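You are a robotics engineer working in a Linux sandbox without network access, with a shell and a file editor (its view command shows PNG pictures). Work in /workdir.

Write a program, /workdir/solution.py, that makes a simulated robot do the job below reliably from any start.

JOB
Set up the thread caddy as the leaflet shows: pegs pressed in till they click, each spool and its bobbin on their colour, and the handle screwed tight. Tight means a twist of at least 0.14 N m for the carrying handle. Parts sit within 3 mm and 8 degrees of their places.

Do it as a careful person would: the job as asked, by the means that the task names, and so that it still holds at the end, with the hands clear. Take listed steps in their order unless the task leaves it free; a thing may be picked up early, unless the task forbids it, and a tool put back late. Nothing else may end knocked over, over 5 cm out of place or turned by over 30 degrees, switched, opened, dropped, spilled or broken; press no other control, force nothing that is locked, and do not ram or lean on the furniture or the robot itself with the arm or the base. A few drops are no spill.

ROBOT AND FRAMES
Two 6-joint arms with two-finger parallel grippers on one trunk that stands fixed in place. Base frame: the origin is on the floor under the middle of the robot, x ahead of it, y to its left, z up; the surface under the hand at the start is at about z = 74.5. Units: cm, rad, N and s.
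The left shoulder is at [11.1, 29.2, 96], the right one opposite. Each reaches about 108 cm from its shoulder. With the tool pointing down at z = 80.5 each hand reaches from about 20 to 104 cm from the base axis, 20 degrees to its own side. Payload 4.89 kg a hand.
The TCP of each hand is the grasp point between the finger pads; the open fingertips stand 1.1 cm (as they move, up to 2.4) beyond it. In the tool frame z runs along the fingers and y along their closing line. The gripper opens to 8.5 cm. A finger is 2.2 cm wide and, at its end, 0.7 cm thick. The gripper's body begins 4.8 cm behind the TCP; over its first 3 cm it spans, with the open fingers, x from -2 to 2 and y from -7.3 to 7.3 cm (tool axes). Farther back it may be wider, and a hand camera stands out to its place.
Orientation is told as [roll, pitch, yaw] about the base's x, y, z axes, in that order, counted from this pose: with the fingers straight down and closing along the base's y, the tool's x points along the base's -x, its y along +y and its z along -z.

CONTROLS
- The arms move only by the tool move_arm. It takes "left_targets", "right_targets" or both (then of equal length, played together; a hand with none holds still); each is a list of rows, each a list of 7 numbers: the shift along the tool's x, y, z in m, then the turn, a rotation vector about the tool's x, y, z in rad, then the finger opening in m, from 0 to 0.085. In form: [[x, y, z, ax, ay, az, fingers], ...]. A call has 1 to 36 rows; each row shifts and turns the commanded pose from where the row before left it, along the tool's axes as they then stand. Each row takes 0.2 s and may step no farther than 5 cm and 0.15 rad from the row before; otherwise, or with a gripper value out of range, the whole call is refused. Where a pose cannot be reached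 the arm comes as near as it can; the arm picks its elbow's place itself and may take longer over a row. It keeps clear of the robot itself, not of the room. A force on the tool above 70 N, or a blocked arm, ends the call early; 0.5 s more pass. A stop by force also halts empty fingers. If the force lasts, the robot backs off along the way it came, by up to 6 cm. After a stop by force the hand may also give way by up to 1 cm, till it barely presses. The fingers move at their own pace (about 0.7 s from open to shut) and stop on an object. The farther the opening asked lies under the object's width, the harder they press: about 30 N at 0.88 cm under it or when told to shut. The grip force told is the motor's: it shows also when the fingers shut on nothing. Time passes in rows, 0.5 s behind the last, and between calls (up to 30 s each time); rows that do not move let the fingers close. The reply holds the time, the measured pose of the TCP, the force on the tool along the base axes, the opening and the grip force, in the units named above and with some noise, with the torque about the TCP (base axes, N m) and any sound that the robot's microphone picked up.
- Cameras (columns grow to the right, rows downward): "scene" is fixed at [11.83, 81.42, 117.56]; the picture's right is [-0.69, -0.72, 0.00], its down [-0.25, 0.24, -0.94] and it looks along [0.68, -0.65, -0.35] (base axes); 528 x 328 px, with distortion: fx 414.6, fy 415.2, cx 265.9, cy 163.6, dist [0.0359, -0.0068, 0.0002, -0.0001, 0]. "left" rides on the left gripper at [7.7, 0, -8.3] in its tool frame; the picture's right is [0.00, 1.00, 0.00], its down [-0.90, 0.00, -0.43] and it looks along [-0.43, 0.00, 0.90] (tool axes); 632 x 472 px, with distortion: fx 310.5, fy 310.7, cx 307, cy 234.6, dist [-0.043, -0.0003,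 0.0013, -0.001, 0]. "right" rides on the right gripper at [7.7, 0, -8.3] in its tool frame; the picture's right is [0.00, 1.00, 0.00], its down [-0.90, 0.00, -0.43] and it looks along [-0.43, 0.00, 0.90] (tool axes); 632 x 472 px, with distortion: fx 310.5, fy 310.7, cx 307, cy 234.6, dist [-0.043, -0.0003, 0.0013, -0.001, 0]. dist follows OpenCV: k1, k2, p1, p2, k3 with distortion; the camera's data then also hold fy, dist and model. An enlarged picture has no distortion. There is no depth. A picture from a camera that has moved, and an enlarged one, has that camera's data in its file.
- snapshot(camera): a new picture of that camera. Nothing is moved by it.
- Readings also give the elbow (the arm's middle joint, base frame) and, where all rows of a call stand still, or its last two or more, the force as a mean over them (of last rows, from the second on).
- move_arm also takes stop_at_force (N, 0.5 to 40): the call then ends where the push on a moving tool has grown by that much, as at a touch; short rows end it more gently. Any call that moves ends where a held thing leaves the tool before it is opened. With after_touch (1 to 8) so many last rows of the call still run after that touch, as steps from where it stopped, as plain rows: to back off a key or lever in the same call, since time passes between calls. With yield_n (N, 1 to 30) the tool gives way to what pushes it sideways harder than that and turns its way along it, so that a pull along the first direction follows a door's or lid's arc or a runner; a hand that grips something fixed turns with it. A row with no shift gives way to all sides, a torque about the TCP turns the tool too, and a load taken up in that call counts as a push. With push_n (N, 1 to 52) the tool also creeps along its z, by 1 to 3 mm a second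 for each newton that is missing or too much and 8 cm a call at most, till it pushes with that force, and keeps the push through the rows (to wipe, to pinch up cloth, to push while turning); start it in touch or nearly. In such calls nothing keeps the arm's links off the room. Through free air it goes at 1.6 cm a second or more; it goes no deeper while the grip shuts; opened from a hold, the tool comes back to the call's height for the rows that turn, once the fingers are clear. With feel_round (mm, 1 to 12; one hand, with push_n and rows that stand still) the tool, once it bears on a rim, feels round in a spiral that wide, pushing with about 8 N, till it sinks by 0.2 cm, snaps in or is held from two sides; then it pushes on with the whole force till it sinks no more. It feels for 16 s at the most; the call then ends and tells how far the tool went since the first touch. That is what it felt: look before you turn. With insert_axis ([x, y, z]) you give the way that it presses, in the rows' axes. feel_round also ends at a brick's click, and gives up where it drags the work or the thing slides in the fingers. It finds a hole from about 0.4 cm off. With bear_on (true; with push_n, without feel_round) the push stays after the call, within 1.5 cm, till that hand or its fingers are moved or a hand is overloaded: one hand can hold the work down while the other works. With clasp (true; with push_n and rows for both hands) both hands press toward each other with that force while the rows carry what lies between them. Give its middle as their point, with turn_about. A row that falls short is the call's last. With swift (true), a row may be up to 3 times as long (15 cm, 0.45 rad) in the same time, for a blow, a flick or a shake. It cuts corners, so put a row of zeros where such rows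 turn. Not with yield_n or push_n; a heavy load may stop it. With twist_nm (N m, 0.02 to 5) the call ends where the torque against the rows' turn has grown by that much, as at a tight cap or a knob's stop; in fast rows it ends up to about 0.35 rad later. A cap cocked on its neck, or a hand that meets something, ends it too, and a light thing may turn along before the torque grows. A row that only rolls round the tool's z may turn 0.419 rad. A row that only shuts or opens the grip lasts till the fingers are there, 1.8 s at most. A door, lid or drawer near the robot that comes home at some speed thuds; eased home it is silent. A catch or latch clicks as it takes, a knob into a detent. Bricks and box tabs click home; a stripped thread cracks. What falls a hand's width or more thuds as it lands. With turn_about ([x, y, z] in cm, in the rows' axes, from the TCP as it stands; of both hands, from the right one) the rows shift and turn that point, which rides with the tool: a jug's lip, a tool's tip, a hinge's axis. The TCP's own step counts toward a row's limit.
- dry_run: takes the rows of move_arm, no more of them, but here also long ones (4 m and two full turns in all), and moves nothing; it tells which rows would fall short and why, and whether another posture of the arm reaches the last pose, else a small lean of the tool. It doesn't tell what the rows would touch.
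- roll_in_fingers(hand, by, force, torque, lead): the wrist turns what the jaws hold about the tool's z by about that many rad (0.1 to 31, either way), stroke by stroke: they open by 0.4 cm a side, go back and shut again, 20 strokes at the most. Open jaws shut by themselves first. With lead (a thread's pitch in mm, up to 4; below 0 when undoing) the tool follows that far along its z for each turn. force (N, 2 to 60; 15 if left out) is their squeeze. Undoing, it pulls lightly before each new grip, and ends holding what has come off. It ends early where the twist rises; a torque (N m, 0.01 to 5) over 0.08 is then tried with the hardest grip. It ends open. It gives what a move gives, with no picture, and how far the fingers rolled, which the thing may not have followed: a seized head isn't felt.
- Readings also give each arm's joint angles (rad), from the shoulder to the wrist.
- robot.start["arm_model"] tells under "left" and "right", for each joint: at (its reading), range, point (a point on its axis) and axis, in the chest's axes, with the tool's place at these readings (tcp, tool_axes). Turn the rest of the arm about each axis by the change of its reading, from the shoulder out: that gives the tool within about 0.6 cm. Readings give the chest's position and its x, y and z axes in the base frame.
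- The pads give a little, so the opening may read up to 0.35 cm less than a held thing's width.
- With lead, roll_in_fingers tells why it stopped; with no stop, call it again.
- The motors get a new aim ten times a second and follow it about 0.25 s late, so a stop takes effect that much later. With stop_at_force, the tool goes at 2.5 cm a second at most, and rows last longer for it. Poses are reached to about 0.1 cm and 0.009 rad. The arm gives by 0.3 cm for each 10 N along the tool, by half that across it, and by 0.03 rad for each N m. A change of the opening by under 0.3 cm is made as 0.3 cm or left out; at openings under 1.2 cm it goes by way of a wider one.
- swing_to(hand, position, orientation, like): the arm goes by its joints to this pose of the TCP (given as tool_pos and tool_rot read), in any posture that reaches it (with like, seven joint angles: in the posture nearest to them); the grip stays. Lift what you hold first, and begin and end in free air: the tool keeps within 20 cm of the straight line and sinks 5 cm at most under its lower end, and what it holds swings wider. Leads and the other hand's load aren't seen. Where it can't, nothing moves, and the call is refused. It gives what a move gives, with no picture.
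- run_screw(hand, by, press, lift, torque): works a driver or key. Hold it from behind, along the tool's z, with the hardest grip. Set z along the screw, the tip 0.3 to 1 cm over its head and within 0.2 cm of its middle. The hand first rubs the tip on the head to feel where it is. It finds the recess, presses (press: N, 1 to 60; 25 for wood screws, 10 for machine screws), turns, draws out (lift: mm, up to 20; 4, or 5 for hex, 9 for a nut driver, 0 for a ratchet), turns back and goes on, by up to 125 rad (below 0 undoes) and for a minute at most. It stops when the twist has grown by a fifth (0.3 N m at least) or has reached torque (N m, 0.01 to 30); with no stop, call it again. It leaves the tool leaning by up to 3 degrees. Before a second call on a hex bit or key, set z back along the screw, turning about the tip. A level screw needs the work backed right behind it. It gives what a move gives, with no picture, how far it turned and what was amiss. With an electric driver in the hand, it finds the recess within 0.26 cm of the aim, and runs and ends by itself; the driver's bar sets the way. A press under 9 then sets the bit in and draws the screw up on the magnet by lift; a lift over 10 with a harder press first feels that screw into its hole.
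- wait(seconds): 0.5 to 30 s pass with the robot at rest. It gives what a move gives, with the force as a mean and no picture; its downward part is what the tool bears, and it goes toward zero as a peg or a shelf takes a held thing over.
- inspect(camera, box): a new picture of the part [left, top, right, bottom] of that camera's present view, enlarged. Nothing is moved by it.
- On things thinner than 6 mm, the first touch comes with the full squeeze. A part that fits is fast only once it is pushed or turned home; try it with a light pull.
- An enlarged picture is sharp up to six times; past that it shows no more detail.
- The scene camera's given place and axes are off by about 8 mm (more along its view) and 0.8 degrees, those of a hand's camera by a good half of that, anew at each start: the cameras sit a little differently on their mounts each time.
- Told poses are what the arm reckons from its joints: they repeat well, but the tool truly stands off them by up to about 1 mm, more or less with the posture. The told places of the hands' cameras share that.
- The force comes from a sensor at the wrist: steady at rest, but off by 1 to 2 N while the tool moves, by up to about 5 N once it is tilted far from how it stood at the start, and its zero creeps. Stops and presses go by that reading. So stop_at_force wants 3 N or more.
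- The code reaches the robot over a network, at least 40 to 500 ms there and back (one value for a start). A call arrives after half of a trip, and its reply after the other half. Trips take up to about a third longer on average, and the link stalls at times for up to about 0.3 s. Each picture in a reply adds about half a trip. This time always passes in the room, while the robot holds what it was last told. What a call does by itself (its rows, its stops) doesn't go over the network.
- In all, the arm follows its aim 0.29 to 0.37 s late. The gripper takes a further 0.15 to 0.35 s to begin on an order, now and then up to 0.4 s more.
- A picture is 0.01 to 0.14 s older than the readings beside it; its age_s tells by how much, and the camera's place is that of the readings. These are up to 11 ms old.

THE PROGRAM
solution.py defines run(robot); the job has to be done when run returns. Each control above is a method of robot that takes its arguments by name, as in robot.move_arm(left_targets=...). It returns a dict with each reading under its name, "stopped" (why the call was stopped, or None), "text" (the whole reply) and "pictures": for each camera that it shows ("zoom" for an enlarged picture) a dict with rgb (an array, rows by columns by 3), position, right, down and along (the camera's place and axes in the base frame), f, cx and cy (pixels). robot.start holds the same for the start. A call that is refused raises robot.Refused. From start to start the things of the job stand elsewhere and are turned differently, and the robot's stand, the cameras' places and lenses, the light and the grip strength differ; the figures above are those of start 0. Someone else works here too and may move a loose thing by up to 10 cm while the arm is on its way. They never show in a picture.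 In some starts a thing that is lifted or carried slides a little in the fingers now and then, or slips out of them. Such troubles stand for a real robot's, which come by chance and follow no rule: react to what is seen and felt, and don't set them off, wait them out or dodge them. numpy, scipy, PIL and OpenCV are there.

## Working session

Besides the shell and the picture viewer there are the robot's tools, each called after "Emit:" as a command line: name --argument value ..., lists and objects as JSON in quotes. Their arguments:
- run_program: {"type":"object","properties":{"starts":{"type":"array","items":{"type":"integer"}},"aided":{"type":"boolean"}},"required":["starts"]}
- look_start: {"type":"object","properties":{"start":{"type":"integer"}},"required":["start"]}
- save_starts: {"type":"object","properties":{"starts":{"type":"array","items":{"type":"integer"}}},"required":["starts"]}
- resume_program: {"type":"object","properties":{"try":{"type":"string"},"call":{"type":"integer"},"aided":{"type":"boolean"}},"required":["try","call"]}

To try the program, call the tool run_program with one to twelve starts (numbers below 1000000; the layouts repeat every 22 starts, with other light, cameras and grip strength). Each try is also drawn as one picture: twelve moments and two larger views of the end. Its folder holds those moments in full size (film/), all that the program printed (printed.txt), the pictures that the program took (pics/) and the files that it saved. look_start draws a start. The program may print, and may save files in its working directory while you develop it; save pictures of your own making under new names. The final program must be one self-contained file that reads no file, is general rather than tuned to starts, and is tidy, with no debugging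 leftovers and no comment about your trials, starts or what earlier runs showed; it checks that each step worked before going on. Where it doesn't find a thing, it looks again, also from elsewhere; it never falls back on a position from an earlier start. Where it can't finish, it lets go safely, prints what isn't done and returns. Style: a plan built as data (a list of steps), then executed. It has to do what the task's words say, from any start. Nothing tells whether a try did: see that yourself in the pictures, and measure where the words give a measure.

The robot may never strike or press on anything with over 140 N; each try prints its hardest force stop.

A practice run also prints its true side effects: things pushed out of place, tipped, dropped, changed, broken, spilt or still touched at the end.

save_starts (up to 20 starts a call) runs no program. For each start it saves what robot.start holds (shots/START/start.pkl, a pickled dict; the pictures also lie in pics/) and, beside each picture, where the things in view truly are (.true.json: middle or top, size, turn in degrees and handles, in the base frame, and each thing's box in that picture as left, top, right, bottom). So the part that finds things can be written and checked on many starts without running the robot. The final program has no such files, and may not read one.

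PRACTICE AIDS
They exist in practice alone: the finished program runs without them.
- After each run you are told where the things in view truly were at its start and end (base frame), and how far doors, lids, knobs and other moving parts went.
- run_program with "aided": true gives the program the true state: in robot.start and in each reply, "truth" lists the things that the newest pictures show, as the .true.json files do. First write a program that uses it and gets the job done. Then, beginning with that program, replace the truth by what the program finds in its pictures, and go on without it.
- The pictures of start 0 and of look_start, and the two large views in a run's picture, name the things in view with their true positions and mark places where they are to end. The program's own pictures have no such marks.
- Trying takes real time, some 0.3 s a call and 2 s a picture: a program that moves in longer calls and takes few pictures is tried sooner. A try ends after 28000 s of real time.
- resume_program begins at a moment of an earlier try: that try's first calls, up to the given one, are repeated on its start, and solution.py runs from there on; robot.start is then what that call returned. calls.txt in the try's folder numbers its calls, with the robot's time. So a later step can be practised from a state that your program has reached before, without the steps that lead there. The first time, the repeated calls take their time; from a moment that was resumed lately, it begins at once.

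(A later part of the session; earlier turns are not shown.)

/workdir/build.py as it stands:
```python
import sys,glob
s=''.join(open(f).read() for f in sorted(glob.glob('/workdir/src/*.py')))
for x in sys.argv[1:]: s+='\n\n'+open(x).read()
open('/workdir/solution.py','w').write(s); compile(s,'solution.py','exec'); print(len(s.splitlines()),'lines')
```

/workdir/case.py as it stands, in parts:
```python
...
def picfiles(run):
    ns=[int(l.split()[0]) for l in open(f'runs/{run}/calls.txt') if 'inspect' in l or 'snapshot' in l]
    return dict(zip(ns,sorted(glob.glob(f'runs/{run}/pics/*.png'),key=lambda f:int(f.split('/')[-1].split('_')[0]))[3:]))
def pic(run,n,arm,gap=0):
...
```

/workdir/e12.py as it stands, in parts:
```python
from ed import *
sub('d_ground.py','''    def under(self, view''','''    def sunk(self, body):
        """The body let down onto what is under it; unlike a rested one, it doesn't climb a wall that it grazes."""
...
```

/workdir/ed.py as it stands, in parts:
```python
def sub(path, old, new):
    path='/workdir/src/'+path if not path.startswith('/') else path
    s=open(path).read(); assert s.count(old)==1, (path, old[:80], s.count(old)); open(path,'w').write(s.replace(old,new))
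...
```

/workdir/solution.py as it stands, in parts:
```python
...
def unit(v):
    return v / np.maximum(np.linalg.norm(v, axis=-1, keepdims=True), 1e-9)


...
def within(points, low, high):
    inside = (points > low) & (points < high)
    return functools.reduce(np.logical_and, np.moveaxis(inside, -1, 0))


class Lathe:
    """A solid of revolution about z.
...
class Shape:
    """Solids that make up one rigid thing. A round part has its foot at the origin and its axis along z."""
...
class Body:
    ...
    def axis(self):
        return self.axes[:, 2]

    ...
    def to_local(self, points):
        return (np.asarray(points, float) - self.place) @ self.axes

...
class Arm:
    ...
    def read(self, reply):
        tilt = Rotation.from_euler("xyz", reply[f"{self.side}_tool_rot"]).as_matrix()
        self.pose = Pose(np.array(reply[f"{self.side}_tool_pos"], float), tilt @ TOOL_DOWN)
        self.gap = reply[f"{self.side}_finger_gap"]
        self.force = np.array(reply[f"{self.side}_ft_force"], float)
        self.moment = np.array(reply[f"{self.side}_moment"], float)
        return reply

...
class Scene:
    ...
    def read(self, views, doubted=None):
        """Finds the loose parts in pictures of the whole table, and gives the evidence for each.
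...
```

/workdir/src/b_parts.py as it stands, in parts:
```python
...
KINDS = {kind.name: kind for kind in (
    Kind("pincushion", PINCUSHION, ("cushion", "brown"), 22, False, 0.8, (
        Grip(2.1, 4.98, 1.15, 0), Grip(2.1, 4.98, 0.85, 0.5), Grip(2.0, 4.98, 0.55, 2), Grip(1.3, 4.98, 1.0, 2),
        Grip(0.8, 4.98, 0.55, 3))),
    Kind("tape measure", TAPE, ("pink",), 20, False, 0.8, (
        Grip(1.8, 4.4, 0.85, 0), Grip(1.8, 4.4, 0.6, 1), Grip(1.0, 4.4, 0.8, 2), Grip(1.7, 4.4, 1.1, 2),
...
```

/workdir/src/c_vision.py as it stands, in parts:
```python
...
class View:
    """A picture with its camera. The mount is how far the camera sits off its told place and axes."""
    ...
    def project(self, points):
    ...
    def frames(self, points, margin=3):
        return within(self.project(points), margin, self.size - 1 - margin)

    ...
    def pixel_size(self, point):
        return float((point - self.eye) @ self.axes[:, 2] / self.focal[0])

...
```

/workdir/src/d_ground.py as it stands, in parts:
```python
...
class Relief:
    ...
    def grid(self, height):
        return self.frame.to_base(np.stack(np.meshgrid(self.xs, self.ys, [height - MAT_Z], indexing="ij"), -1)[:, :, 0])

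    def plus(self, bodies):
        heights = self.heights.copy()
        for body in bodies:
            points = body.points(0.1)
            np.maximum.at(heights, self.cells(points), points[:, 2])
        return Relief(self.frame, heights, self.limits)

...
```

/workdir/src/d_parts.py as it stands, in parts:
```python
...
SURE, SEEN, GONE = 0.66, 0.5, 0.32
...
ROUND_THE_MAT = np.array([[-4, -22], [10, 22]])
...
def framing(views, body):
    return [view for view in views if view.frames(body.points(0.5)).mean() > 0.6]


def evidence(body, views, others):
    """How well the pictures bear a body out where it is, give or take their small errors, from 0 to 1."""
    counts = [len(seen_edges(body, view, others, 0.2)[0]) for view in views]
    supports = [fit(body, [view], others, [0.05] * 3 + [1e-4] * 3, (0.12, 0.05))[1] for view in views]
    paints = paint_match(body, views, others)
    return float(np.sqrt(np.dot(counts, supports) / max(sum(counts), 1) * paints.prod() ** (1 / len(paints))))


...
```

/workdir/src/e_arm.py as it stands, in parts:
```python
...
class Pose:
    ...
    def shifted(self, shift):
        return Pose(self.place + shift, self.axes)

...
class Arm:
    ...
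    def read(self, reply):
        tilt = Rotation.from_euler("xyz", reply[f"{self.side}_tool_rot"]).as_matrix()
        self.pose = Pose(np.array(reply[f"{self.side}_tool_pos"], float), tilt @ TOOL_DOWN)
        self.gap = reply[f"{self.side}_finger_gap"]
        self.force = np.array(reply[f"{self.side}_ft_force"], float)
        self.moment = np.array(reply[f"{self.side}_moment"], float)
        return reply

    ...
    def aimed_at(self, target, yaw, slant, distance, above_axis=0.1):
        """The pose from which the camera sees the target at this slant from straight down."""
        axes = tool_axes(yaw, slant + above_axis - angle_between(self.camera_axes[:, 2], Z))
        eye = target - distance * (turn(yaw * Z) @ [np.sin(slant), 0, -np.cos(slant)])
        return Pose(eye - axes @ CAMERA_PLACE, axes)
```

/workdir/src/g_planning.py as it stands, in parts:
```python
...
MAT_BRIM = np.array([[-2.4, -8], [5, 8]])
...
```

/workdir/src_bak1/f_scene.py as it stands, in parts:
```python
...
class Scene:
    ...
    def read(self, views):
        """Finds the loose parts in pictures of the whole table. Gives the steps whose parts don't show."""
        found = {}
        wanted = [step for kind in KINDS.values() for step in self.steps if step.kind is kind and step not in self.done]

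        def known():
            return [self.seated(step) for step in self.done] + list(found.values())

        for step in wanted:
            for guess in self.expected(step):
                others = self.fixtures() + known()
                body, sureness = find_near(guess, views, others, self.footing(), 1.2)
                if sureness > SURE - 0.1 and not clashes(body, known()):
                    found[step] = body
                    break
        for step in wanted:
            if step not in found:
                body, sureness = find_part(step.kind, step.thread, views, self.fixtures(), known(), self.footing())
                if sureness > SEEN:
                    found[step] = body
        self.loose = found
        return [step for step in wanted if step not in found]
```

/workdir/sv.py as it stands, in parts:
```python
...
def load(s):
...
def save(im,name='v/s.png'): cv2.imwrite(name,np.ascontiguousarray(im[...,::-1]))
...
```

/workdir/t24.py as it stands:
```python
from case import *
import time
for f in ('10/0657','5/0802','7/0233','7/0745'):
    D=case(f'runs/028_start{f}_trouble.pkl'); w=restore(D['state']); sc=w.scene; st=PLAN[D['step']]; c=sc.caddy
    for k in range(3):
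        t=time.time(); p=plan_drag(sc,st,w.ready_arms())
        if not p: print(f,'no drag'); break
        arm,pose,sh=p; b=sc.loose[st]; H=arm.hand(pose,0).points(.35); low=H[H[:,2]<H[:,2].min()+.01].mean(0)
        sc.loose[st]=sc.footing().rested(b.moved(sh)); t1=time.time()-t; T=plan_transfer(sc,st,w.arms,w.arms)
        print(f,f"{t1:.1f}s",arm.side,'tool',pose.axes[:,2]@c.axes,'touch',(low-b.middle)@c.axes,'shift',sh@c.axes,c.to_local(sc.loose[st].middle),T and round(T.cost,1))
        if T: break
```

```bash
cd /workdir && cat src/d_parts.py; python build.py; python - <<'E'
import re,ast,collections
s=open('solution.py').read(); t=ast.parse(s)
names=collections.Counter(re.findall(r'[A-Za-z_]\w*',re.sub(r'""".*?"""','',s,flags=re.S)))
defs=[n.name for n in ast.walk(t) if isinstance(n,(ast.FunctionDef,ast.ClassDef))]+[n.id for n in ast.walk(t) if isinstance(n,ast.Name) and isinstance(n.ctx,ast.Store)]+[n.attr for n in ast.walk(t) if isinstance(n,ast.Attribute) and isinstance(n.ctx,ast.Store)]
print('once',sorted({d for d in defs if names[d]==1}))
loads={n.attr for n in ast.walk(t) if isinstance(n,ast.Attribute) and isinstance(n.ctx,ast.Load)}
print('attr never read',{n.attr for n in ast.walk(t) if isinstance(n,ast.Attribute) and isinstance(n.ctx,ast.Store)}-loads)
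print('longest',max(map(len,s.splitlines())), sum(len(l)>125 for l in s.splitlines()))
E
python -m pyflakes solution.py 2>&1 | head
```

```text
# ---------------------------------------------------------------- finding the parts

# How far a fit may shift a part along x, y and z and turn it about them.
STANDING = (0.4, 0.4, 0.005, 0.001, 0.001, 0.001)
RESTING = (0.4, 0.4, 0.005, 0.2, 0.2, 0.2)
LOOSE = (0.4, 0.4, 0.4, 0.2, 0.2, 0.2)
# Evidence that ends a search, the least that counts as a sighting, and that under which a part is taken to be gone.
SURE, SEEN, GONE = 0.66, 0.5, 0.32
# How far beyond the mat's corners a part is looked for.
ROUND_THE_MAT = np.array([[-4, -22], [10, 22]])


def turned_over(body):
    return body.moved(np.zeros(3), turn(np.pi * body.axes[:, 1]), body.to_base([0, 0, body.shape.height / 2]))


def head_up(body):
    return turned_over(body) if body.axis[2] < 0 else body


def levelled(body):
    return body.moved(np.zeros(3), swing(body.axis, np.sign(body.axis[2]) * Z))


def lookalikes(kind, body):
    """The ways in which a part that looked like this from afar may really lie."""
    ways = [body, levelled(body)] if 0.8 < abs(body.axis[2]) < 0.999 else [body]
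    return ways if kind.reversible else ways + [turned_over(way) for way in ways]


def framing(views, body):
    return [view for view in views if view.frames(body.points(0.5)).mean() > 0.6]


def evidence(body, views, others):
    """How well the pictures bear a body out where it is, give or take their small errors, from 0 to 1."""
    counts = [len(seen_edges(body, view, others, 0.2)[0]) for view in views]
    supports = [fit(body, [view], others, [0.05] * 3 + [1e-4] * 3, (0.12, 0.05))[1] for view in views]
    paints = paint_match(body, views, others)
    return float(np.sqrt(np.dot(counts, supports) / max(sum(counts), 1) * paints.prod() ** (1 / len(paints))))


def clashes(body, others):
    """Whether a part would lie largely inside one of the others."""
    core = body.core(0.15)
    return any(other.shape.contains(other.to_local(core)).mean() > 0.25 for other in others)


def can_lie_there(body, others, ground):
    """Whether a part would neither float nor be sunk in something."""
    points = body.points()
    heights = points[:, 2] - ground.heights[ground.cells(points)]
    borne = ground.depth(points, 0.3) > -0.7 or any(
        other.shape.contains(other.to_local(points - 0.7 * Z)).any() for other in others)
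    return borne and np.median(heights) > -0.5 and not clashes(body, others)


def narrowing(widest):
    """The reaches of a fit that starts this wide."""
    return tuple(np.geomspace(widest, 0.05, int(np.log(widest / 0.05) / 0.4) + 1))


def refine(body, views, others, ground):
    """Fits a part to the pictures; one that proves to stand level is set squarely on what is under it."""
    reaches = narrowing(min(0.075 * body.shape.size, 2 * body.shape.radius))
    body, _ = fit(body, views, others, LOOSE, reaches)
    if body.shape.slender:
        body, _ = slide(body, views, others, np.outer(np.arange(-3, 3, 0.06), body.axis))
        body, _ = fit(body, views, others, LOOSE, reaches[-3:])
    rays = unit(np.array([body.middle - view.eye for view in views]))
    if (rays @ rays.T).min() > np.cos(0.2) and ground.heights[ground.cells(body.middle)] < MAT_Z + 1:
        for _ in range(2):
            body = body.moved(rays[0] / min(rays[0, 2], -0.3) * ground.depth(body.points()))
        body, _ = fit(body, views, others, RESTING, reaches[-3:])
    standing = abs(body.axis[2]) > np.cos(0.075)
    if standing or abs(body.axis[2]) < 0.075:
        level = levelled(body) if standing else body
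        under = np.median(ground.heights[ground.cells(level.points())]) - level.points()[:, 2].min()
        if abs(under) < 0.3:
            body = level.moved(under * Z)
            return fit(body, views, others, STANDING, reaches[-3:])[0]
    return body


def attitudes(kind):
    """The ways that a part may lie: standing first, then all the others."""
    shape, others = kind.shape, [] if kind.reversible else [turn(np.pi * X)]
    for tilt in (np.pi / 2,) if shape.slender else (0.3, 0.6, np.pi / 2):
        sweep = np.pi if kind.reversible and tilt > 1 else 2 * np.pi
        yaws = sweep * spread(sweep * np.sin(tilt) * max(shape.height / 2, shape.radius), min(shape.radius, 0.75), 6)
        others += [turn(yaw * Z) @ turn(tilt * Y) for yaw in yaws]
    return [np.eye(3)], others


def unexplained(view, bodies):
    """A mask of the pixels that none of these parts covers."""
    mask = np.ones(view.rgb.shape[:2], np.uint8)
    for body in bodies:
        points = body.points(0.25)
        if view.frames(points, -50).any():
            outline = cv2.convexHull(np.rint(view.project(points)).astype(np.int32))
            cv2.fillConvexPoly(mask, outline, 0)
            cv2.polylines(mask, [outline], True, 0, int(0.4 / max(view.pixel_size(body.middle), 0.01)) + 1)
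    return mask


def ruled_out(point, views, bodies):
    """Whether a point shows in views whose interest is narrowed, and is of interest in none of them."""
    interests = [view.of_interest[tuple(view.project(point)[::-1].astype(int))] for view in views
                 if view.of_interest is not True and view.shows(point[None], bodies)[0]]
    return bool(interests) and not any(interests)


def leads(kind, colour, views, fixed, known, ground):
    """Patches of a part's paints that no known part explains, as (view, pixel), the most promising first."""
    found = []
    for view, paint in itertools.product(views, kind.paints):
        mask = unexplained(view, known) * (view.likeness(colour or paint) > 0.4) * view.of_interest
        mask = cv2.morphologyEx(mask, cv2.MORPH_OPEN, square(2))
        for pixel, _, area in patches(view, mask, MAT_Z, kind.patch / 20)[:30]:
            place = ground.under(view, pixel, 0.3)
            level = ground.widened(2)[ground.cells(place)] - MAT_Z
            if area < 5 * kind.patch and level < 6 and within(ground.frame.to_local(place)[:2], *(ground.limits + ROUND_THE_MAT)):
                cut_off = not view.frames(place, kind.shape.size / 3 / view.pixel_size(place))
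                doubts = (1.5 * (level > 1 and view.of_interest is True) + cut_off + (paint != kind.paints[0])
                          + 3 * ruled_out(place, views, fixed + known))
                found.append((abs(np.log(area / kind.patch)) + doubts, place, view, pixel))
    kept = []
    for lead in sorted(found, key=lambda lead: lead[0]):
        if sum(np.linalg.norm((lead[1] - other[1])[:2]) < 3 for other in kept) < 2:
            kept.append(lead)
    return [lead[2:] for lead in kept]


def triangulate(body, view, views, others):
    """Moves and tips a body, in the ways that one view can't tell apart, till it agrees with all the views."""
    ray = unit(body.middle - view.eye)
    depths = np.arange(-6, 1 + body.middle[2] - TABLE_Z, 0.12)
    tips = 0.15 * np.arange(-4, 5) if body.shape.slender else [0]
    tipped = [body.moved(np.zeros(3), turn(tip * unit(np.cross(ray, body.axis)))) for tip in tips]
    return max((slide(way, views, others, np.outer(depths, ray)) for way in tipped), key=lambda found: found[1])[0]


def is_double(body, views, others):
    """Whether a body shows in all the views just where another of its shape does."""
    twins = [other for other in others if other.shape is body.shape and other.colour == body.colour]
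    points = body.points(0.5)
    return bool(twins) and all(sample(unexplained(view, twins), view.project(points)).mean() < 0.3 for view in views)


def judged(kind, body, views, others, ground):
    """A part fitted to the pictures, and the evidence for it. A line that runs on past a slender part's end counts less."""
    body = refine(body, views, others, ground)
    if is_double(body, views, others) or not can_lie_there(body, others, ground):
        return body, 0.0
    sureness = evidence(body, views, others)
    if (abs(body.axis[2]) if kind.reversible else body.axis[2]) > 0.99:
        return body, sureness
    if body.shape.slender and sureness > SEEN:
        beyond = max(evidence(body.moved(side * body.shape.height * body.axis), views, []) for side in (-0.5, 0.5))
        sureness *= 1 - 0.25 * ramp(beyond / sureness, 0.75, 1)
    return body, 0.9 * sureness


def find_part(kind, colour, views, fixed, known, ground):
    """The likeliest place of a part in these views and the evidence for it. The known parts are ruled out."""
    shape, others = kind.shape, fixed + known
    patches_seen = leads(kind, colour, views, fixed, known, ground)
    standing, lying = attitudes(kind)
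    best = None, 0.0
    for ways, tried in [(standing, patches_seen[:8])] + [(lying, [patch]) for patch in patches_seen[:10]]:
        guesses = []
        for (view, pixel), axes in itertools.product(tried, ways):
            body = Body(shape, np.zeros(3), axes, colour)
            body = body.moved(ground.under(view, pixel, np.ptp(body.points()[:, 2]) / 2) - body.middle)
            guesses.append((*slide(body, [view], [], disc(min(0.5 + 0.3 * shape.size, 2.5), 0.14)), view))
        guesses = [(body, view) for body, _, view in sorted(guesses, key=lambda guess: -guess[1])[:10]
                   if framing(views, body) and not clashes(body, known)]
        for body, view in guesses[:2 + len(tried)]:
            seeing = framing(views, body)
            if any(np.linalg.norm(other.eye - view.eye) > 5 for other in seeing):
                body = triangulate(body, view, seeing, others)
            body, sureness = judged(kind, body, seeing, others, ground)
            if sureness > best[1] and not ruled_out(body.middle, views, others):
                best = body, sureness
            if best[1] > SURE + 0.1:
                break
        if best[1] > SURE:
            break
    return best


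def find_near(kind, guesses, views, others, ground, radius=0.6):
    """A part that should be about where one of these bodies is, and the evidence for it."""
    best = None, 0.0
    for guess in guesses:
        seeing = framing(views, guess)
        if seeing:
            body, _ = slide(guess, seeing, others, disc(radius, 0.1))
            best = max(best, judged(kind, body, seeing, others, ground), key=lambda found: found[1])
    return best


def find_held(body, view, others, jaws, slack):
    """A held part, which may have slid down by up to the slack, and how well the picture bears it out.

    Between the jaws only the edges that run across the way of a slide tell of it: the others pass for the fingers'.
    """
    in_the_open = unexplained(view, [jaws])

    def scores(guess, shifts=np.zeros((1, 3))):
        points, directions = seen_edges(guess, view, others, 0.1)
        if len(points) < 8:
            return np.full(len(shifts), -np.inf)
        along, down = (unit(view.project(points + 0.01 * way) - view.project(points)) for way in (directions, Z))
        telling = np.abs((along * down).sum(1)) < 0.8
        counts = np.maximum(sample(in_the_open, view.project(points + shifts[:, None])), telling)
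        return ((edge_match(view, points, directions, shifts, 0.05) - 0.3) * counts).sum(1) / max(telling.sum(), 8)

    steady = fit(body, [view], others, (0.08, 0.05, 0.04, 0.006, 0.012, 0.001), narrowing(0.2), jaws.axes)
    centred = body.moved((steady[0].middle - body.middle) @ jaws.axes[:, 1] * jaws.axes[:, 1])
    drops = np.outer(np.arange(-1.0, slack, 0.03), -Z)
    likeliest = centred.moved(drops[scores(centred, drops).argmax()])
    slid = fit(likeliest, [view], others, (0.15, 0.05, 0.2, 0.006, 0.03, 0.001), narrowing(0.2), jaws.axes)
    return slid if scores(slid[0])[0] > scores(steady[0])[0] + 0.1 else steady


def find_caddy_near(caddy, views, others):
    """The caddy, which should be about where it was but may have been moved, and how well the pictures bear it out."""
    def fitted(guess):
        return fit(guess, views, others, (0.15, 0.15, 0.001, 1e-4, 1e-4, 0.003), narrowing(0.3), step=0.25)

    best = fitted(caddy)
    for radius, widest in ((2.5, 0.15), (11, 0.5)):
        if best[1] < 0.55:
            guesses = [slide(caddy.moved(np.zeros(3), turn(yaw * Z)), views, [], disc(radius, 0.1 + radius / 40), 0.15)
                       for yaw in np.arange(-widest, widest + 0.01, 0.03)]
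            guess = max(guesses, key=lambda found: found[1])[0]
            guess, _ = fit(guess, views, [], (0.4, 0.4, 0.001, 1e-4, 1e-4, 0.03), narrowing(0.5), step=0.25)
            best = max(best, fitted(guess), key=lambda found: found[1])
    return best


def find_rack(caddy, views, ground, last_seen=None):
    """The pegs' rack: a bar of wood on the mat beside the caddy. If none shows, it is where it was last seen."""
    wood = mosaic(ground, views, ("wood",), MAT_Z + RACK.high[2] - 0.3)[0] > 0.5
    open_mat = cv2.erode((np.abs(ground.plus([caddy]).widened(1) - MAT_Z) < 0.1).astype(np.uint8), square(19))
    mask = cv2.morphologyEx(cv2.morphologyEx(open_mat * wood, cv2.MORPH_CLOSE, square(5)), cv2.MORPH_OPEN, square(9))
    guesses = [last_seen] if last_seen else []
    for outline in cv2.findContours(mask, cv2.RETR_EXTERNAL, cv2.CHAIN_APPROX_NONE)[0]:
        centre, sides, degrees = cv2.minAreaRect(outline)
        if max(sides) * ground.CELL > 15:
            place = ground.frame.to_base(np.r_[ground.LOW + ground.CELL * np.array(centre[::-1]), 0])
            yaw = ground.frame.yaw - np.radians(degrees) + (np.pi / 2 if sides[0] < sides[1] else 0)
            guesses += [Body(RACK, place, turn((yaw + off) * Z)) for off in np.arange(-0.15, 0.16, 0.03)]
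    best = None, 0.3
    for guess in guesses:
        seeing = [view for view in views if view.frames(guess.points(0.5)).mean() > 0.3]
        best = max(best, slide(guess, seeing, [], disc(5, 0.25), 0.15), key=lambda found: found[1])
    return fit(best[0], views, [], (0.3, 0.3, 0.01, 1e-4, 1e-4, 0.03), step=0.3)[0] if best[0] else last_seen
2157 lines
once ['run']
attr never read {'force'}
longest 135 12
python3.13: No module named pyflakes
```

```bash
cd /workdir && awk 'length>125{print FILENAME": "$0}' src/*.py; cat fin.py; ls runs/027_start80 | grep -v -e jpg -e pkl; ls runs/027_start80/film
```

```text
src/b_parts.py: TAPE = Shape(Lathe([(0, 0, "no button", False), (0.7, 0, "pink", False), (2.2, 0, "printed", True), (2.2, 1.83, "printed", True),
src/b_parts.py:                     (2.05, 2.0, "pink", True), (0.8, 2.0, "metal", False), (0.8, 2.1, "metal", True), (0, 2.1, "metal", False)]))
src/c_vision.py:         self.of_interest = cv2.circle(np.zeros(self.rgb.shape[:2], np.uint8), centre, int(radius / self.pixel_size(point)), 1, -1) > 0
src/d_parts.py:             if area < 5 * kind.patch and level < 6 and within(ground.frame.to_local(place)[:2], *(ground.limits + ROUND_THE_MAT)):
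src/e_arm.py:                 pose = pose.shifted((short + 0.1) * unit((self.root - pose.place + self.tool_length * pose.axes[:, 2]) * [1, 1, 0]))
src/f_scene.py:         if np.hypot(*off[:2]) < 0.3 and body.axis[2] > np.cos(0.13) and -0.3 < off[2] < max(step.kind.entry - 0.5, step.proud + 0.3):
src/f_scene.py:         if sureness > SEEN and evidence(was, framing(views, was), others) > evidence(body, framing(views, was), others) - 0.06:
src/f_scene.py:         sureness = {step: 0.0 for kind in KINDS.values() for step in self.steps if step.kind is kind and step not in self.done}
src/f_scene.py:         for search, step in itertools.product((self.where_it_was, self.on_its_seat, self.in_the_rack, self.anywhere), sureness):
src/g_planning.py:     """The level shifts that take a part to a less crowded place, the best first. Each ends where the part drops off a step."""
src/g_planning.py:             if around.depth(there.core(0.2)) > 0.1 or not within(around.frame.to_local(there.middle)[:2], *(around.limits + MAT_BRIM)):
src/h_worker.py:                 poses = [arm.aimed_at(target, frame.yaw + swivel * arm.sign, slant, 40, 0.21) for slant in np.arange(0.45, 1, 0.05)]
"""final survey crops of the caddy, both halves"""
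from case import *
ims=[]
for d in [d for a in sys.argv[1:] for d in sorted(glob.glob('runs/'+a))]:
    D=case(sorted(glob.glob(d+'/*_survey.pkl'))[-1]); c=D['body']; P=c.points(.5); y=c.to_local(P)[:,1]
    a,b=[crop(max(D['views'],key=lambda v:v.frames(P[s*y>-3]+3*Z).mean()),c.moved(3*Z),size=440,outline=False,pad=1.1)[100:370][::-1,::-1] for s in (1,-1)]
    im=np.hstack([a[:,:220],b[:,220:]]); cv2.putText(im,d[5:],(5,20),0,.6,(255,255,0),2); ims.append(im)
save(grid(ims,min(4,len(ims))))
calls.txt
film
film.png
log.txt
pics
printed.txt
solution.py
00_0s.png
01_38s.png
02_93s.png
03_134s.png
04_190s.png
05_268s.png
06_338s.png
07_479s.png
08_670s.png
09_827s.png
10_973s.png
11_1132s.png
```

```bash
cd /workdir && export OMP_NUM_THREADS=1 OPENBLAS_NUM_THREADS=1 && cat > e13.py <<'E'
from ed import *
sub('b_parts.py','''TAPE = Shape(Lathe([(0, 0, "no button", False), (0.7, 0, "pink", False), (2.2, 0, "printed", True), (2.2, 1.83, "printed", True),
                    (2.05, 2.0, "pink", True), (0.8, 2.0, "metal", False), (0.8, 2.1, "metal", True), (0, 2.1, "metal", False)]))''',
'''TAPE = Shape(Lathe([(0, 0, "no button", False), (0.7, 0, "pink", False), (2.2, 0, "printed", True),
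                    (2.2, 1.83, "printed", True), (2.05, 2.0, "pink", True), (0.8, 2.0, "metal", False),
                    (0.8, 2.1, "metal", True), (0, 2.1, "metal", False)]))''')
sub('c_vision.py','''        self.of_interest = cv2.circle(np.zeros(self.rgb.shape[:2], np.uint8), centre, int(radius / self.pixel_size(point)), 1, -1) > 0''',
'''        blank = np.zeros(self.rgb.shape[:2], np.uint8)
        self.of_interest = cv2.circle(blank, centre, int(radius / self.pixel_size(point)), 1, -1) > 0''')
sub('d_ground.py','''    def plus(self, bodies):''','''    def by_the_mat(self, point, brim):
        """Whether a point is over the mat, once the brim is added to its corners."""
        return within(self.frame.to_local(point)[:2], *(self.limits + brim))

    def plus(self, bodies):''')
sub('d_parts.py','within(ground.frame.to_local(place)[:2], *(ground.limits + ROUND_THE_MAT))','ground.by_the_mat(place, ROUND_THE_MAT)')
sub('g_planning.py','within(around.frame.to_local(there.middle)[:2], *(around.limits + MAT_BRIM))','around.by_the_mat(there.middle, MAT_BRIM)')
sub('g_planning.py','"""The level shifts that take a part to a less crowded place, the best first. Each ends where the part drops off a step."""','"""The level shifts that take a part to a less crowded place, the best first. None goes on past a step down."""')
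sub('e_arm.py','''                pose = pose.shifted((short + 0.1) * unit((self.root - pose.place + self.tool_length * pose.axes[:, 2]) * [1, 1, 0]))''',
'''                wrist = pose.place - self.tool_length * pose.axes[:, 2]
                pose = pose.shifted((short + 0.1) * unit((self.root - wrist) * [1, 1, 0]))''')
sub('e_arm.py','''        self.force = np.array(reply[f"{self.side}_ft_force"], float)
''','')
sub('f_scene.py','''        if np.hypot(*off[:2]) < 0.3 and body.axis[2] > np.cos(0.13) and -0.3 < off[2] < max(step.kind.entry - 0.5, step.proud + 0.3):''',
'''        highest = max(step.kind.entry - 0.5, step.proud + 0.3)
        if np.hypot(*off[:2]) < 0.3 and body.axis[2] > np.cos(0.13) and -0.3 < off[2] < highest:''')
sub('f_scene.py','''        if sureness > SEEN and evidence(was, framing(views, was), others) > evidence(body, framing(views, was), others) - 0.06:
            return was, sureness
''','''        if sureness > SEEN:
            seeing = framing(views, was)
            if evidence(was, seeing, others) > evidence(body, seeing, others) - 0.06:
                return was, sureness
''')
sub('f_scene.py','''        sureness = {step: 0.0 for kind in KINDS.values() for step in self.steps if step.kind is kind and step not in self.done}''',
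'''        sureness = {step: 0.0 for kind in KINDS.values() for step in self.steps
                    if step.kind is kind and step not in self.done}''')
sub('f_scene.py','''        for search, step in itertools.product((self.where_it_was, self.on_its_seat, self.in_the_rack, self.anywhere), sureness):''',
'''        searches = self.where_it_was, self.on_its_seat, self.in_the_rack, self.anywhere
        for search, step in itertools.product(searches, sureness):''')
sub('h_worker.py','''                poses = [arm.aimed_at(target, frame.yaw + swivel * arm.sign, slant, 40, 0.21) for slant in np.arange(0.45, 1, 0.05)]''',
'''                poses = [arm.aimed_at(target, frame.yaw + swivel * arm.sign, slant, 40, 0.21)
                         for slant in np.arange(0.45, 1, 0.05)]''')
E
python e13.py; python - <<'E'
import re
p='/workdir/src/h_worker.py'; s=open(p).read(); open(p,'w').write(s.rstrip('\n')+'\n')
E
python build.py; grep -n -B4 "the leaflet's steps" solution.py; python t24.py; time python tf.py 2>&1 | tail -8; grep -n "\.force\b" solution.py
```

```text
2168 lines
2136-    def undone(self):
2137-        return [step for step in self.steps if not (self.scene and step in self.scene.done)]
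2138-
2139-
2140:# ---------------------------------------------------------------- the leaflet's steps
10/0657 0.4s left tool [ 0.  0. -1.] touch [-0.  -0.   0.6] shift [-2.34  0.55 -0.  ] [-3.73  3.49  4.43] 1.4
5/0802 0.5s right tool [-0.07 -0.13 -0.99] touch [0.   0.   1.05] shift [-0.78 -0.19 -0.  ] [-2.03 -7.81  4.88] None
5/0802 0.3s right tool [-0.15  0.   -0.99] touch [0.   0.   1.05] shift [-1.55 -0.38 -0.  ] [-3.58 -8.19  4.7 ] 12.5
7/0233 0.4s right tool [-0.15  0.   -0.99] touch [0.08 0.37 0.35] shift [-0.79  0.12 -0.  ] [-15.22  -7.79   0.33] 7.1
7/0745 0.3s right tool [ 0.14  0.04 -0.99] touch [ 0.   -0.    1.04] shift [-1.64  2.27 -0.  ] [-5.92 -5.98  3.04] 11.7
14 1/16s rack[-19.25   0.03] pegs0.87 !boby e0.43 d0.14 t15/27 4s | !bobb e0.73 d0.27 t13/0 1s
15 1/11s rack[-19.26   0.1 ] pegs0.92 
16 1/16s rack[-19.27  -0.02] pegs0.89 spoy e0.87 d0.26 t89/90 2s | bobp e0.63 d0.08 t0/0 2s
17 1/19s rack[-19.26  -0.01] pegs0.84 pin e0.84 d0.25 t0/0 0s | tap e0.86 d0.28 t0/0 0s | bobr e0.65 d0.10 t0/0 3s | !boby e0.74 d0.36 t13/0 1s | bobg e0.65 d0.07 t0/0 2s | bobb e0.60 d0.22 t5/0 3s
18 1/10s rack[-19.3    0.02] pegs0.89 
19 1/17s rack[-19.24   0.04] pegs0.85 !bobr e0.43 d0.28 t19/0 4s | boby e0.77 d0.17 t5/0 0s | bobg e0.63 d0.14 t27/26 2s
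20 1/11s rack[-19.33   0.07] pegs0.91 
21 1/25s rack[-19.28   0.01] pegs0.84 spob e0.65 d0.07 t0/0 5s | boby e0.44 d0.18 t19/24 4s | bobb e0.64 d0.11 t5/0 2s | bobp e0.72 d0.15 t5/0 0s | !thi e0.56 d0.04 t180/0 5s
real	2m56.959s
user	5m26.091s
sys	0m1.135s
```

```bash
cd /workdir && rm -rf src_bak4 && cp -r src src_bak4; md5sum solution.py
```

```text
549ff2916e270d650944e023b17b5352  solution.py
```

Emit:
run_program --starts '[93,95,98,108,109,89,91]'

```text
start 93: the program ran to its end; ended at 1822 s after 805 calls; force stops 0; side effects: none; picture: runs/033_start93/film.png
truly, at the start (base frame, cm): red spool middle [55.0, 21.6, 77.4], turned 167.0 degrees; red bobbin middle [42.6, -34.0, 75.8], turned -92.0 degrees; yellow spool middle [59.2, 39.6, 76.7], turned 78.0 degrees; yellow bobbin middle [44.2, -15.6, 75.8], turned -164.0 degrees; green spool middle [55.7, 12.2, 77.4], turned -132.0 degrees; green bobbin middle [51.3, -37.2, 75.8], turned 88.0 degrees; blue spool middle [62.1, 10.0, 77.4], turned -68.0 degrees; blue bobbin middle [37.8, -42.4, 75.8], turned 110.0 degrees; purple spool middle [66.4, 23.1, 77.4], turned -82.0 degrees; purple bobbin middle [63.6, -29.6, 75.8], turned 179.0 degrees; pincushion middle [78.0, 19.4, 77.2], turned 63.0 degrees; thimble middle [67.8, -32.5, 76.4], turned -122.0 degrees; tape measure middle [59.9, -47.3, 76.3], turned -75.0 degrees; spool peg middle [52.4, 2.5, 79.4], turned -104.0 degrees; spool peg middle [51.3, -1.9, 79.4], turned -104.0 degrees; spool peg middle [50.3, -6.3, 79.4], turned -104.0 degrees
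truly, at the end (base frame, cm): red spool middle [71.7, 0.3, 81.2], turned 122.0 degrees; red bobbin middle [71.7, 0.4, 84.0], turned -66.0 degrees; yellow spool middle [70.4, -5.2, 81.2], turned 34.0 degrees; yellow bobbin middle [70.3, -5.3, 84.0], turned -81.0 degrees; green spool middle [69.0, -10.8, 81.2], turned -37.0 degrees; green bobbin middle [68.9, -10.9, 84.0], turned 118.0 degrees; blue spool middle [67.7, -16.6, 81.2], turned -114.0 degrees; blue bobbin middle [67.6, -16.4, 84.0], turned 139.0 degrees; purple spool middle [66.3, -22.1, 81.2], turned -127.0 degrees; purple bobbin middle [66.2, -22.1, 84.0], turned -121.0 degrees; pincushion middle [63.3, 1.3, 79.2], turned 48.0 degrees; thimble middle [59.8, -13.4, 78.4], turned -121.0 degrees; tape measure middle [58.2, -19.5, 78.3], turned -45.0 degrees; spool peg middle [71.8, 0.4, 81.6], turned -166.0 degrees; spool peg middle [70.4, -5.2, 81.5], turned -149.0 degrees; spool peg middle [69.0, -10.9, 81.5], turned -149.0 degrees
The green spool: it has slipped out of the fingers.
The red bobbin: it has slipped out of the fingers.
The yellow bobbin: it has slipped out of the fingers.
The handle is tight: it bore 0.24 N m.
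The caddy is set up.

start 95: the program ran to its end; ended at 1229 s after 561 calls; force stops 0; side effects: none; picture: runs/033_start95/film.png
truly, at the start (base frame, cm): red spool middle [82.2, 24.6, 77.4], turned -17.0 degrees; red bobbin middle [57.1, -28.4, 75.8], turned 176.0 degrees; yellow spool middle [62.9, 4.7, 77.4], turned 158.0 degrees; yellow bobbin middle [60.3, -40.8, 75.8], turned 63.0 degrees; green spool middle [69.4, 14.8, 77.4], turned 140.0 degrees; green bobbin middle [62.2, -26.0, 75.8], turned 142.0 degrees; blue spool middle [68.2, 2.1, 77.4], turned -55.0 degrees; blue bobbin middle [51.0, -30.6, 75.5], turned 95.0 degrees; purple spool middle [70.1, 27.1, 77.4], turned 16.0 degrees; purple bobbin middle [75.7, -39.8, 75.8], turned 136.0 degrees; pincushion middle [96.2, 8.1, 77.1], turned -137.0 degrees; thimble middle [60.9, -34.2, 76.4], turned -130.0 degrees; tape measure middle [78.5, -48.8, 76.3], turned -178.0 degrees; spool peg middle [63.9, -2.7, 79.4], turned -104.0 degrees; spool peg middle [62.8, -7.0, 79.4], turned -104.0 degrees; spool peg middle [61.8, -11.4, 79.4], turned -104.0 degrees
truly, at the end (base frame, cm): red spool middle [83.2, -4.6, 81.2], turned -48.0 degrees; red bobbin middle [83.2, -4.7, 84.0], turned -153.0 degrees; yellow spool middle [81.9, -10.4, 81.2], turned -158.0 degrees; yellow bobbin middle [81.9, -10.3, 84.0], turned 92.0 degrees; green spool middle [80.5, -15.9, 81.2], turned 99.0 degrees; green bobbin middle [80.5, -15.9, 84.0], turned 173.0 degrees; blue spool middle [79.1, -21.6, 81.2], turned -10.0 degrees; blue bobbin middle [79.1, -21.6, 84.0], turned 115.0 degrees; purple spool middle [77.7, -27.2, 81.2], turned 2.0 degrees; purple bobbin middle [77.8, -27.2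, 84.0], turned 152.0 degrees; pincushion middle [74.9, -3.8, 79.2], turned -136.0 degrees; thimble middle [71.3, -18.4, 78.4], turned -115.0 degrees; tape measure middle [69.8, -24.7, 78.3], turned -149.0 degrees; spool peg middle [83.3, -4.7, 81.5], turned -164.0 degrees; spool peg middle [81.9, -10.3, 81.5], turned -149.0 degrees; spool peg middle [80.5, -15.9, 81.5], turned -148.0 degrees
The handle is tight: it bore 0.24 N m.
The caddy is set up.

start 98: the program ran to its end; ended at 1093 s after 526 calls; force stops 0; side effects: none; picture: runs/033_start98/film.png
truly, at the start (base frame, cm): red spool middle [54.4, 29.2, 77.4], turned 108.0 degrees; red bobbin middle [75.8, -18.2, 75.8], turned 60.0 degrees; yellow spool middle [50.7, 21.8, 77.4], turned 18.0 degrees; yellow bobbin middle [58.9, -19.6, 75.8], turned -148.0 degrees; green spool middle [56.4, 44.0, 77.4], turned 85.0 degrees; green bobbin middle [77.0, -29.6, 75.8], turned 115.0 degrees; blue spool middle [46.5, 33.1, 77.4], turned 77.0 degrees; blue bobbin middle [61.1, 6.7, 75.8], turned -171.0 degrees; purple spool middle [64.0, 43.8, 77.4], turned 83.0 degrees; purple bobbin middle [67.2, -6.9, 75.8], turned -93.0 degrees; pincushion middle [75.2, 40.1, 77.2], turned 4.0 degrees; thimble middle [80.5, -5.0, 76.4], turned 124.0 degrees; tape measure middle [87.5, -21.6, 76.3], turned -14.0 degrees; spool peg middle [54.5, 17.6, 79.4], turned -77.0 degrees; spool peg middle [55.5, 13.2, 79.4], turned -77.0 degrees; spool peg middle [56.5, 8.8, 79.4], turned -77.0 degrees
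truly, at the end (base frame, cm): red spool middle [72.8, 24.5, 81.2], turned 62.0 degrees; red bobbin middle [72.6, 24.4, 84.0], turned 135.0 degrees; yellow spool middle [74.0, 18.8, 81.2], turned -27.0 degrees; yellow bobbin middle [73.9, 18.8, 84.0], turned -71.0 degrees; green spool middle [75.3, 13.3, 81.2], turned 36.0 degrees; green bobbin middle [75.2, 13.1, 84.0], turned 131.0 degrees; blue spool middle [76.5, 7.5, 81.2], turned 37.0 degrees; blue bobbin middle [76.5, 7.6, 84.0], turned -157.0 degrees; purple spool middle [77.8, 1.9, 81.2], turned 36.0 degrees; purple bobbin middle [77.9, 1.9, 84.0], turned -39.0 degrees; pincushion middle [64.7, 21.5, 79.2], turned -11.0 degrees; thimble middle [68.1, 6.8, 78.4], turned -177.0 degrees; tape measure middle [69.5, 0.6, 78.3], turned -14.0 degrees; spool peg middle [72.7, 24.5, 81.6], turned -2.0 degrees; spool peg middle [74.0, 18.8, 81.5], turned -32.0 degrees; spool peg middle [75.3, 13.2, 81.5], turned -32.0 degrees
The handle is tight: it bore 0.23 N m.
The caddy is set up.

start 108: the program ran to its end; ended at 1305 s after 581 calls; force stops 0; side effects: none; picture: runs/033_start108/film.png
truly, at the start (base frame, cm): red spool middle [60.8, 29.1, 77.4], turned 70.0 degrees; red bobbin middle [65.4, -28.6, 75.8], turned -155.0 degrees; yellow spool middle [46.3, 52.0, 76.0], turned -3.0 degrees; yellow bobbin middle [60.5, -28.8, 75.8], turned 136.0 degrees; green spool middle [61.3, 44.5, 77.4], turned 135.0 degrees; green bobbin middle [70.2, -29.0, 75.8], turned 2.0 degrees; blue spool middle [51.5, 23.8, 77.4], turned -68.0 degrees; blue bobbin middle [55.9, -6.8, 75.8], turned -47.0 degrees; purple spool middle [62.7, 54.9, 76.7], turned -97.0 degrees; purple bobbin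 middle [73.7, -11.8, 75.8], turned 63.0 degrees; pincushion middle [70.2, 35.3, 77.2], turned -178.0 degrees; thimble middle [82.2, -15.7, 76.4], turned -120.0 degrees; tape measure middle [81.6, -23.6, 76.3], turned 128.0 degrees; spool peg middle [54.5, 14.4, 79.4], turned -86.0 degrees; spool peg middle [54.8, 9.9, 79.4], turned -86.0 degrees; spool peg middle [55.1, 5.4, 79.4], turned -86.0 degrees
truly, at the end (base frame, cm): red spool middle [73.6, 18.4, 81.2], turned 26.0 degrees; red bobbin middle [73.5, 18.2, 84.0], turned -124.0 degrees; yellow spool middle [74.0, 12.6, 81.2], turned -154.0 degrees; yellow bobbin middle [73.9, 12.6, 84.0], turned 166.0 degrees; green spool middle [74.4, 6.8, 81.2], turned 91.0 degrees; green bobbin middle [74.4, 6.7, 84.0], turned 17.0 degrees; blue spool middle [74.8, 1.0, 81.2], turned -109.0 degrees; blue bobbin middle [74.7, 1.0, 84.0], turned -33.0 degrees; purple spool middle [75.1, -4.8, 81.2], turned -153.0 degrees; purple bobbin middle [75.1, -4.9, 84.0], turned -4.0 degrees; pincushion middle [65.3, 16.6, 79.2], turned 166.0 degrees; thimble middle [66.3, 1.6, 78.4], turned -105.0 degrees; tape measure middle [66.8, -4.8, 78.3], turned 158.0 degrees; spool peg middle [73.6, 18.3, 81.6], turned -11.0 degrees; spool peg middle [74.0, 12.5, 81.5], turned -41.0 degrees; spool peg middle [74.4, 6.7, 81.6], turned -41.0 degrees
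The blue bobbin: it is not where it was.
The handle is tight: it bore 0.23 N m.
The caddy is set up.

start 109: the program ran to its end; ended at 1231 s after 530 calls; force stops 0; side effects: none; picture: runs/033_start109/film.png
truly, at the start (base frame, cm): red spool middle [42.4, 58.5, 77.4], turned 38.0 degrees; red bobbin middle [48.5, -4.7, 75.8], turned -145.0 degrees; yellow spool middle [42.3, 49.5, 77.4], turned -46.0 degrees; yellow bobbin middle [45.3, 7.6, 75.5], turned -87.0 degrees; green spool middle [52.9, 49.3, 77.4], turned 154.0 degrees; green bobbin middle [72.1, -16.4, 75.8], turned -31.0 degrees; blue spool middle [51.8, 59.6, 77.4], turned 45.0 degrees; blue bobbin middle [51.7, -18.9, 75.8], turned 112.0 degrees; purple spool middle [56.0, 55.0, 77.4], turned 9.0 degrees; purple bobbin middle [63.0, 0.5, 75.8], turned -53.0 degrees; pincushion middle [68.1, 55.7, 77.2], turned -56.0 degrees; thimble middle [73.5, -1.8, 76.4], turned -68.0 degrees; tape measure middle [74.3, -7.4, 76.3], turned -121.0 degrees; spool peg middle [48.3, 25.3, 79.4], turned -80.0 degrees; spool peg middle [49.1, 20.8, 79.4], turned -80.0 degrees; spool peg middle [49.8, 16.4, 79.4], turned -80.0 degrees
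truly, at the end (base frame, cm): red spool middle [66.9, 31.0, 81.2], turned -14.0 degrees; red bobbin middle [66.9, 31.1, 84.0], turned -57.0 degrees; yellow spool middle [67.9, 25.3, 81.2], turned -106.0 degrees; yellow bobbin middle [67.9, 25.4, 84.0], turned -117.0 degrees; green spool middle [68.9, 19.7, 81.2], turned 111.0 degrees; green bobbin middle [68.8, 19.7, 84.0], turned -45.0 degrees; blue spool middle [69.8, 14.0, 81.2], turned -91.0 degrees; blue bobbin middle [69.8, 14.0, 84.0], turned -172.0 degrees; purple spool middle [70.8, 8.2, 81.2], turned -36.0 degrees; purple bobbin middle [70.8, 8.2, 84.0], turned 1.0 degrees; pincushion middle [58.8, 28.6, 79.2], turned -71.0 degrees; thimble middle [61.4, 13.7, 78.4], turned 22.0 degrees; tape measure middle [62.5, 7.4, 78.3], turned -151.0 degrees; spool peg middle [66.9, 31.1, 81.5], turned 10.0 degrees; spool peg middle [67.9, 25.4, 81.6], turned -35.0 degrees; spool peg middle [68.9, 19.7, 81.5], turned -35.0 degrees
The handle is tight: it bore 0.24 N m.
The caddy is set up.

start 89: the program ran to its end; ended at 1443 s after 619 calls; force stops 0; side effects: none; picture: runs/033_start89/film.png
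truly, at the start (base frame, cm): red spool middle [71.6, 47.4, 77.4], turned -164.0 degrees; red bobbin middle [60.7, 2.2, 75.8], turned 71.0 degrees; yellow spool middle [62.5, 26.8, 77.4], turned 86.0 degrees; yellow bobbin middle [85.8, -26.6, 75.8], turned 61.0 degrees; green spool middle [57.7, 50.7, 76.0], turned -164.0 degrees; green bobbin middle [70.4, -34.3, 75.8], turned 45.0 degrees; blue spool middle [64.9, 50.8, 77.0], turned 115.0 degrees; blue bobbin middle [75.2, -34.4, 75.8], turned 136.0 degrees; purple spool middle [73.5, 31.9, 77.4], turned -42.0 degrees; purple bobbin middle [89.3, -9.1, 75.8], turned 2.0 degrees; pincushion middle [82.8, 36.4, 77.2], turned 38.0 degrees; thimble middle [93.5, -14.7, 76.4], turned -167.0 degrees; tape measure middle [92.9, -20.0, 76.3], turned -153.0 degrees; spool peg middle [63.5, 14.1, 79.4], turned -80.0 degrees; spool peg middle [64.4, 9.6, 79.4], turned -80.0 degrees; spool peg middle [65.2, 5.2, 79.4], turned -80.0 degrees
truly, at the end (base frame, cm): red spool middle [82.0, 20.2, 81.2], turned 151.0 degrees; red bobbin middle [82.0, 20.0, 84.0], turned 64.0 degrees; yellow spool middle [83.1, 14.5, 81.2], turned 32.0 degrees; yellow bobbin middle [83.0, 14.4, 84.0], turned 47.0 degrees; green spool middle [84.1, 8.7, 81.2], turned 123.0 degrees; green bobbin middle [84.1, 8.6, 84.0], turned 59.0 degrees; blue spool middle [85.1, 2.9, 81.2], turned 2.0 degrees; blue bobbin middle [85.1, 2.9, 84.0], turned 150.0 degrees; purple spool middle [86.2, -2.7, 81.2], turned -88.0 degrees; purple bobbin middle [86.2, -2.7, 84.0], turned -89.0 degrees; pincushion middle [74.0, 17.5, 79.2], turned 23.0 degrees; thimble middle [76.7, 2.7, 78.4], turned 163.0 degrees; tape measure middle [77.9, -3.7, 78.3], turned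 -153.0 degrees; spool peg middle [82.0, 20.1, 81.5], turned -5.0 degrees; spool peg middle [83.1, 14.4, 81.5], turned -34.0 degrees; spool peg middle [84.1, 8.7, 81.5], turned -34.0 degrees
The handle is tight: it bore 0.23 N m.
The caddy is set up.

start 91: the program ran to its end; ended at 1702 s after 745 calls; force stops 0; side effects: none; picture: runs/033_start91/film.png
truly, at the start (base frame, cm): red spool middle [61.0, 42.5, 77.4], turned 85.0 degrees; red bobbin middle [66.5, -10.9, 75.8], turned 163.0 degrees; yellow spool middle [70.2, 46.9, 77.0], turned -124.0 degrees; yellow bobbin middle [86.7, -36.6, 75.8], turned -118.0 degrees; green spool middle [77.0, 25.4, 77.4], turned -80.0 degrees; green bobbin middle [63.6, -20.2, 75.5], turned -45.0 degrees; blue spool middle [69.3, 38.9, 77.4], turned -8.0 degrees; blue bobbin middle [64.8, -0.8, 75.8], turned -29.0 degrees; purple spool middle [76.4, 41.1, 77.4], turned 96.0 degrees; purple bobbin middle [93.5, -19.2, 75.8], turned 42.0 degrees; pincushion middle [83.1, 41.2, 77.2], turned 169.0 degrees; thimble middle [81.3, -18.0, 76.4], turned 154.0 degrees; tape measure middle [88.0, -29.6, 76.3], turned -96.0 degrees; spool peg middle [67.3, 10.6, 79.4], turned -86.0 degrees; spool peg middle [67.6, 6.1, 79.4], turned -86.0 degrees; spool peg middle [67.9, 1.7, 79.4], turned -86.0 degrees
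truly, at the end (base frame, cm): red spool middle [86.3, 14.6, 81.2], turned 40.0 degrees; red bobbin middle [86.3, 14.6, 84.0], turned 103.0 degrees; yellow spool middle [86.7, 9.0, 81.2], turned 131.0 degrees; yellow bobbin middle [86.7, 8.8, 84.0], turned -59.0 degrees; green spool middle [87.1, 3.2, 81.2], turned -124.0 degrees; blue spool middle [87.5, -2.7, 81.2], turned -55.0 degrees; blue bobbin middle [87.6, -2.5, 84.0], turned -148.0 degrees; purple spool middle [88.0, -8.4, 81.2], turned 36.0 degrees; purple bobbin middle [88.0, -8.4, 84.0], turned 55.0 degrees; pincushion middle [78.0, 12.9, 79.2], turned 154.0 degrees; thimble middle [79.2, -2.1, 78.4], turned 169.0 degrees; tape measure middle [79.7, -8.5, 78.3], turned -96.0 degrees; spool peg middle [86.3, 14.7, 81.6], turned -11.0 degrees; spool peg middle [86.7, 8.9, 81.6], turned 36.0 degrees; spool peg middle [87.2, 3.1, 81.5], turned -40.0 degrees; spool peg middle [87.6, -2.6, 81.5], turned -146.0 degrees
The peg of the yellow hole: it does not go onto its seat.
The purple spool: it has been moved.
The handle is tight: it bore 0.24 N m.
The caddy is set up.
```

```bash
cd /workdir && export OMP_NUM_THREADS=1 OPENBLAS_NUM_THREADS=1; cat > fin2.py <<'E'
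"""crops of the caddy from the last pictures of plain runs; args: run:x,y of the green hole"""
from case import *
ims=[]
for a in sys.argv[1:]:
    r,xy=a.split(':'); g=np.r_[[float(x) for x in xy.split(',')],81]-[4,0,0]; d=glob.glob('runs/'+r)[0]
    fs=sorted(glob.glob(d+'/pics/*.png'),key=lambda f:int(f.split('/')[-1].split('_')[0]))[-16:]; V=[]
    for f in fs:
        j=json.load(open(f[:-3]+'json')); j['rgb']=cv2.imread(f)[...,::-1].copy(); V.append(View(j))
    P=g+np.array([[x,y,z] for x in(-9,0,8) for y in np.linspace(-3,17,6) for z in(-4,5)])
    row=[]
    for s in (1,-1):
        Q=g+(P-g)*[1,s,1]; v=max(V,key=lambda v:v.frames(Q).mean()); u=v.project(Q); c=(u.min(0)+u.max(0))/2; h=np.ptp(u,axis=0).max()/2; k=160/h
        row.append(cv2.warpAffine(v.rgb,np.array([[k,0,160-k*c[0]],[0,k,150-k*c[1]]]),(320,300),flags=cv2.INTER_CUBIC)[::-1,::-1])
    im=np.hstack(row).copy(); cv2.putText(im,d[5:],(5,20),0,.6,(255,255,0),2); ims.append(im)
save(grid(ims,2))
E
python fin2.py '033*93':69,-10.9 '033*95':80.5,-15.9 '033*98':75.3,13.2 '033*108':74.4,6.7 '033*109':68.9,19.7 '033*89':84.1,8.7 '033*91':87.2,3.1
```

```text
(no output)
```

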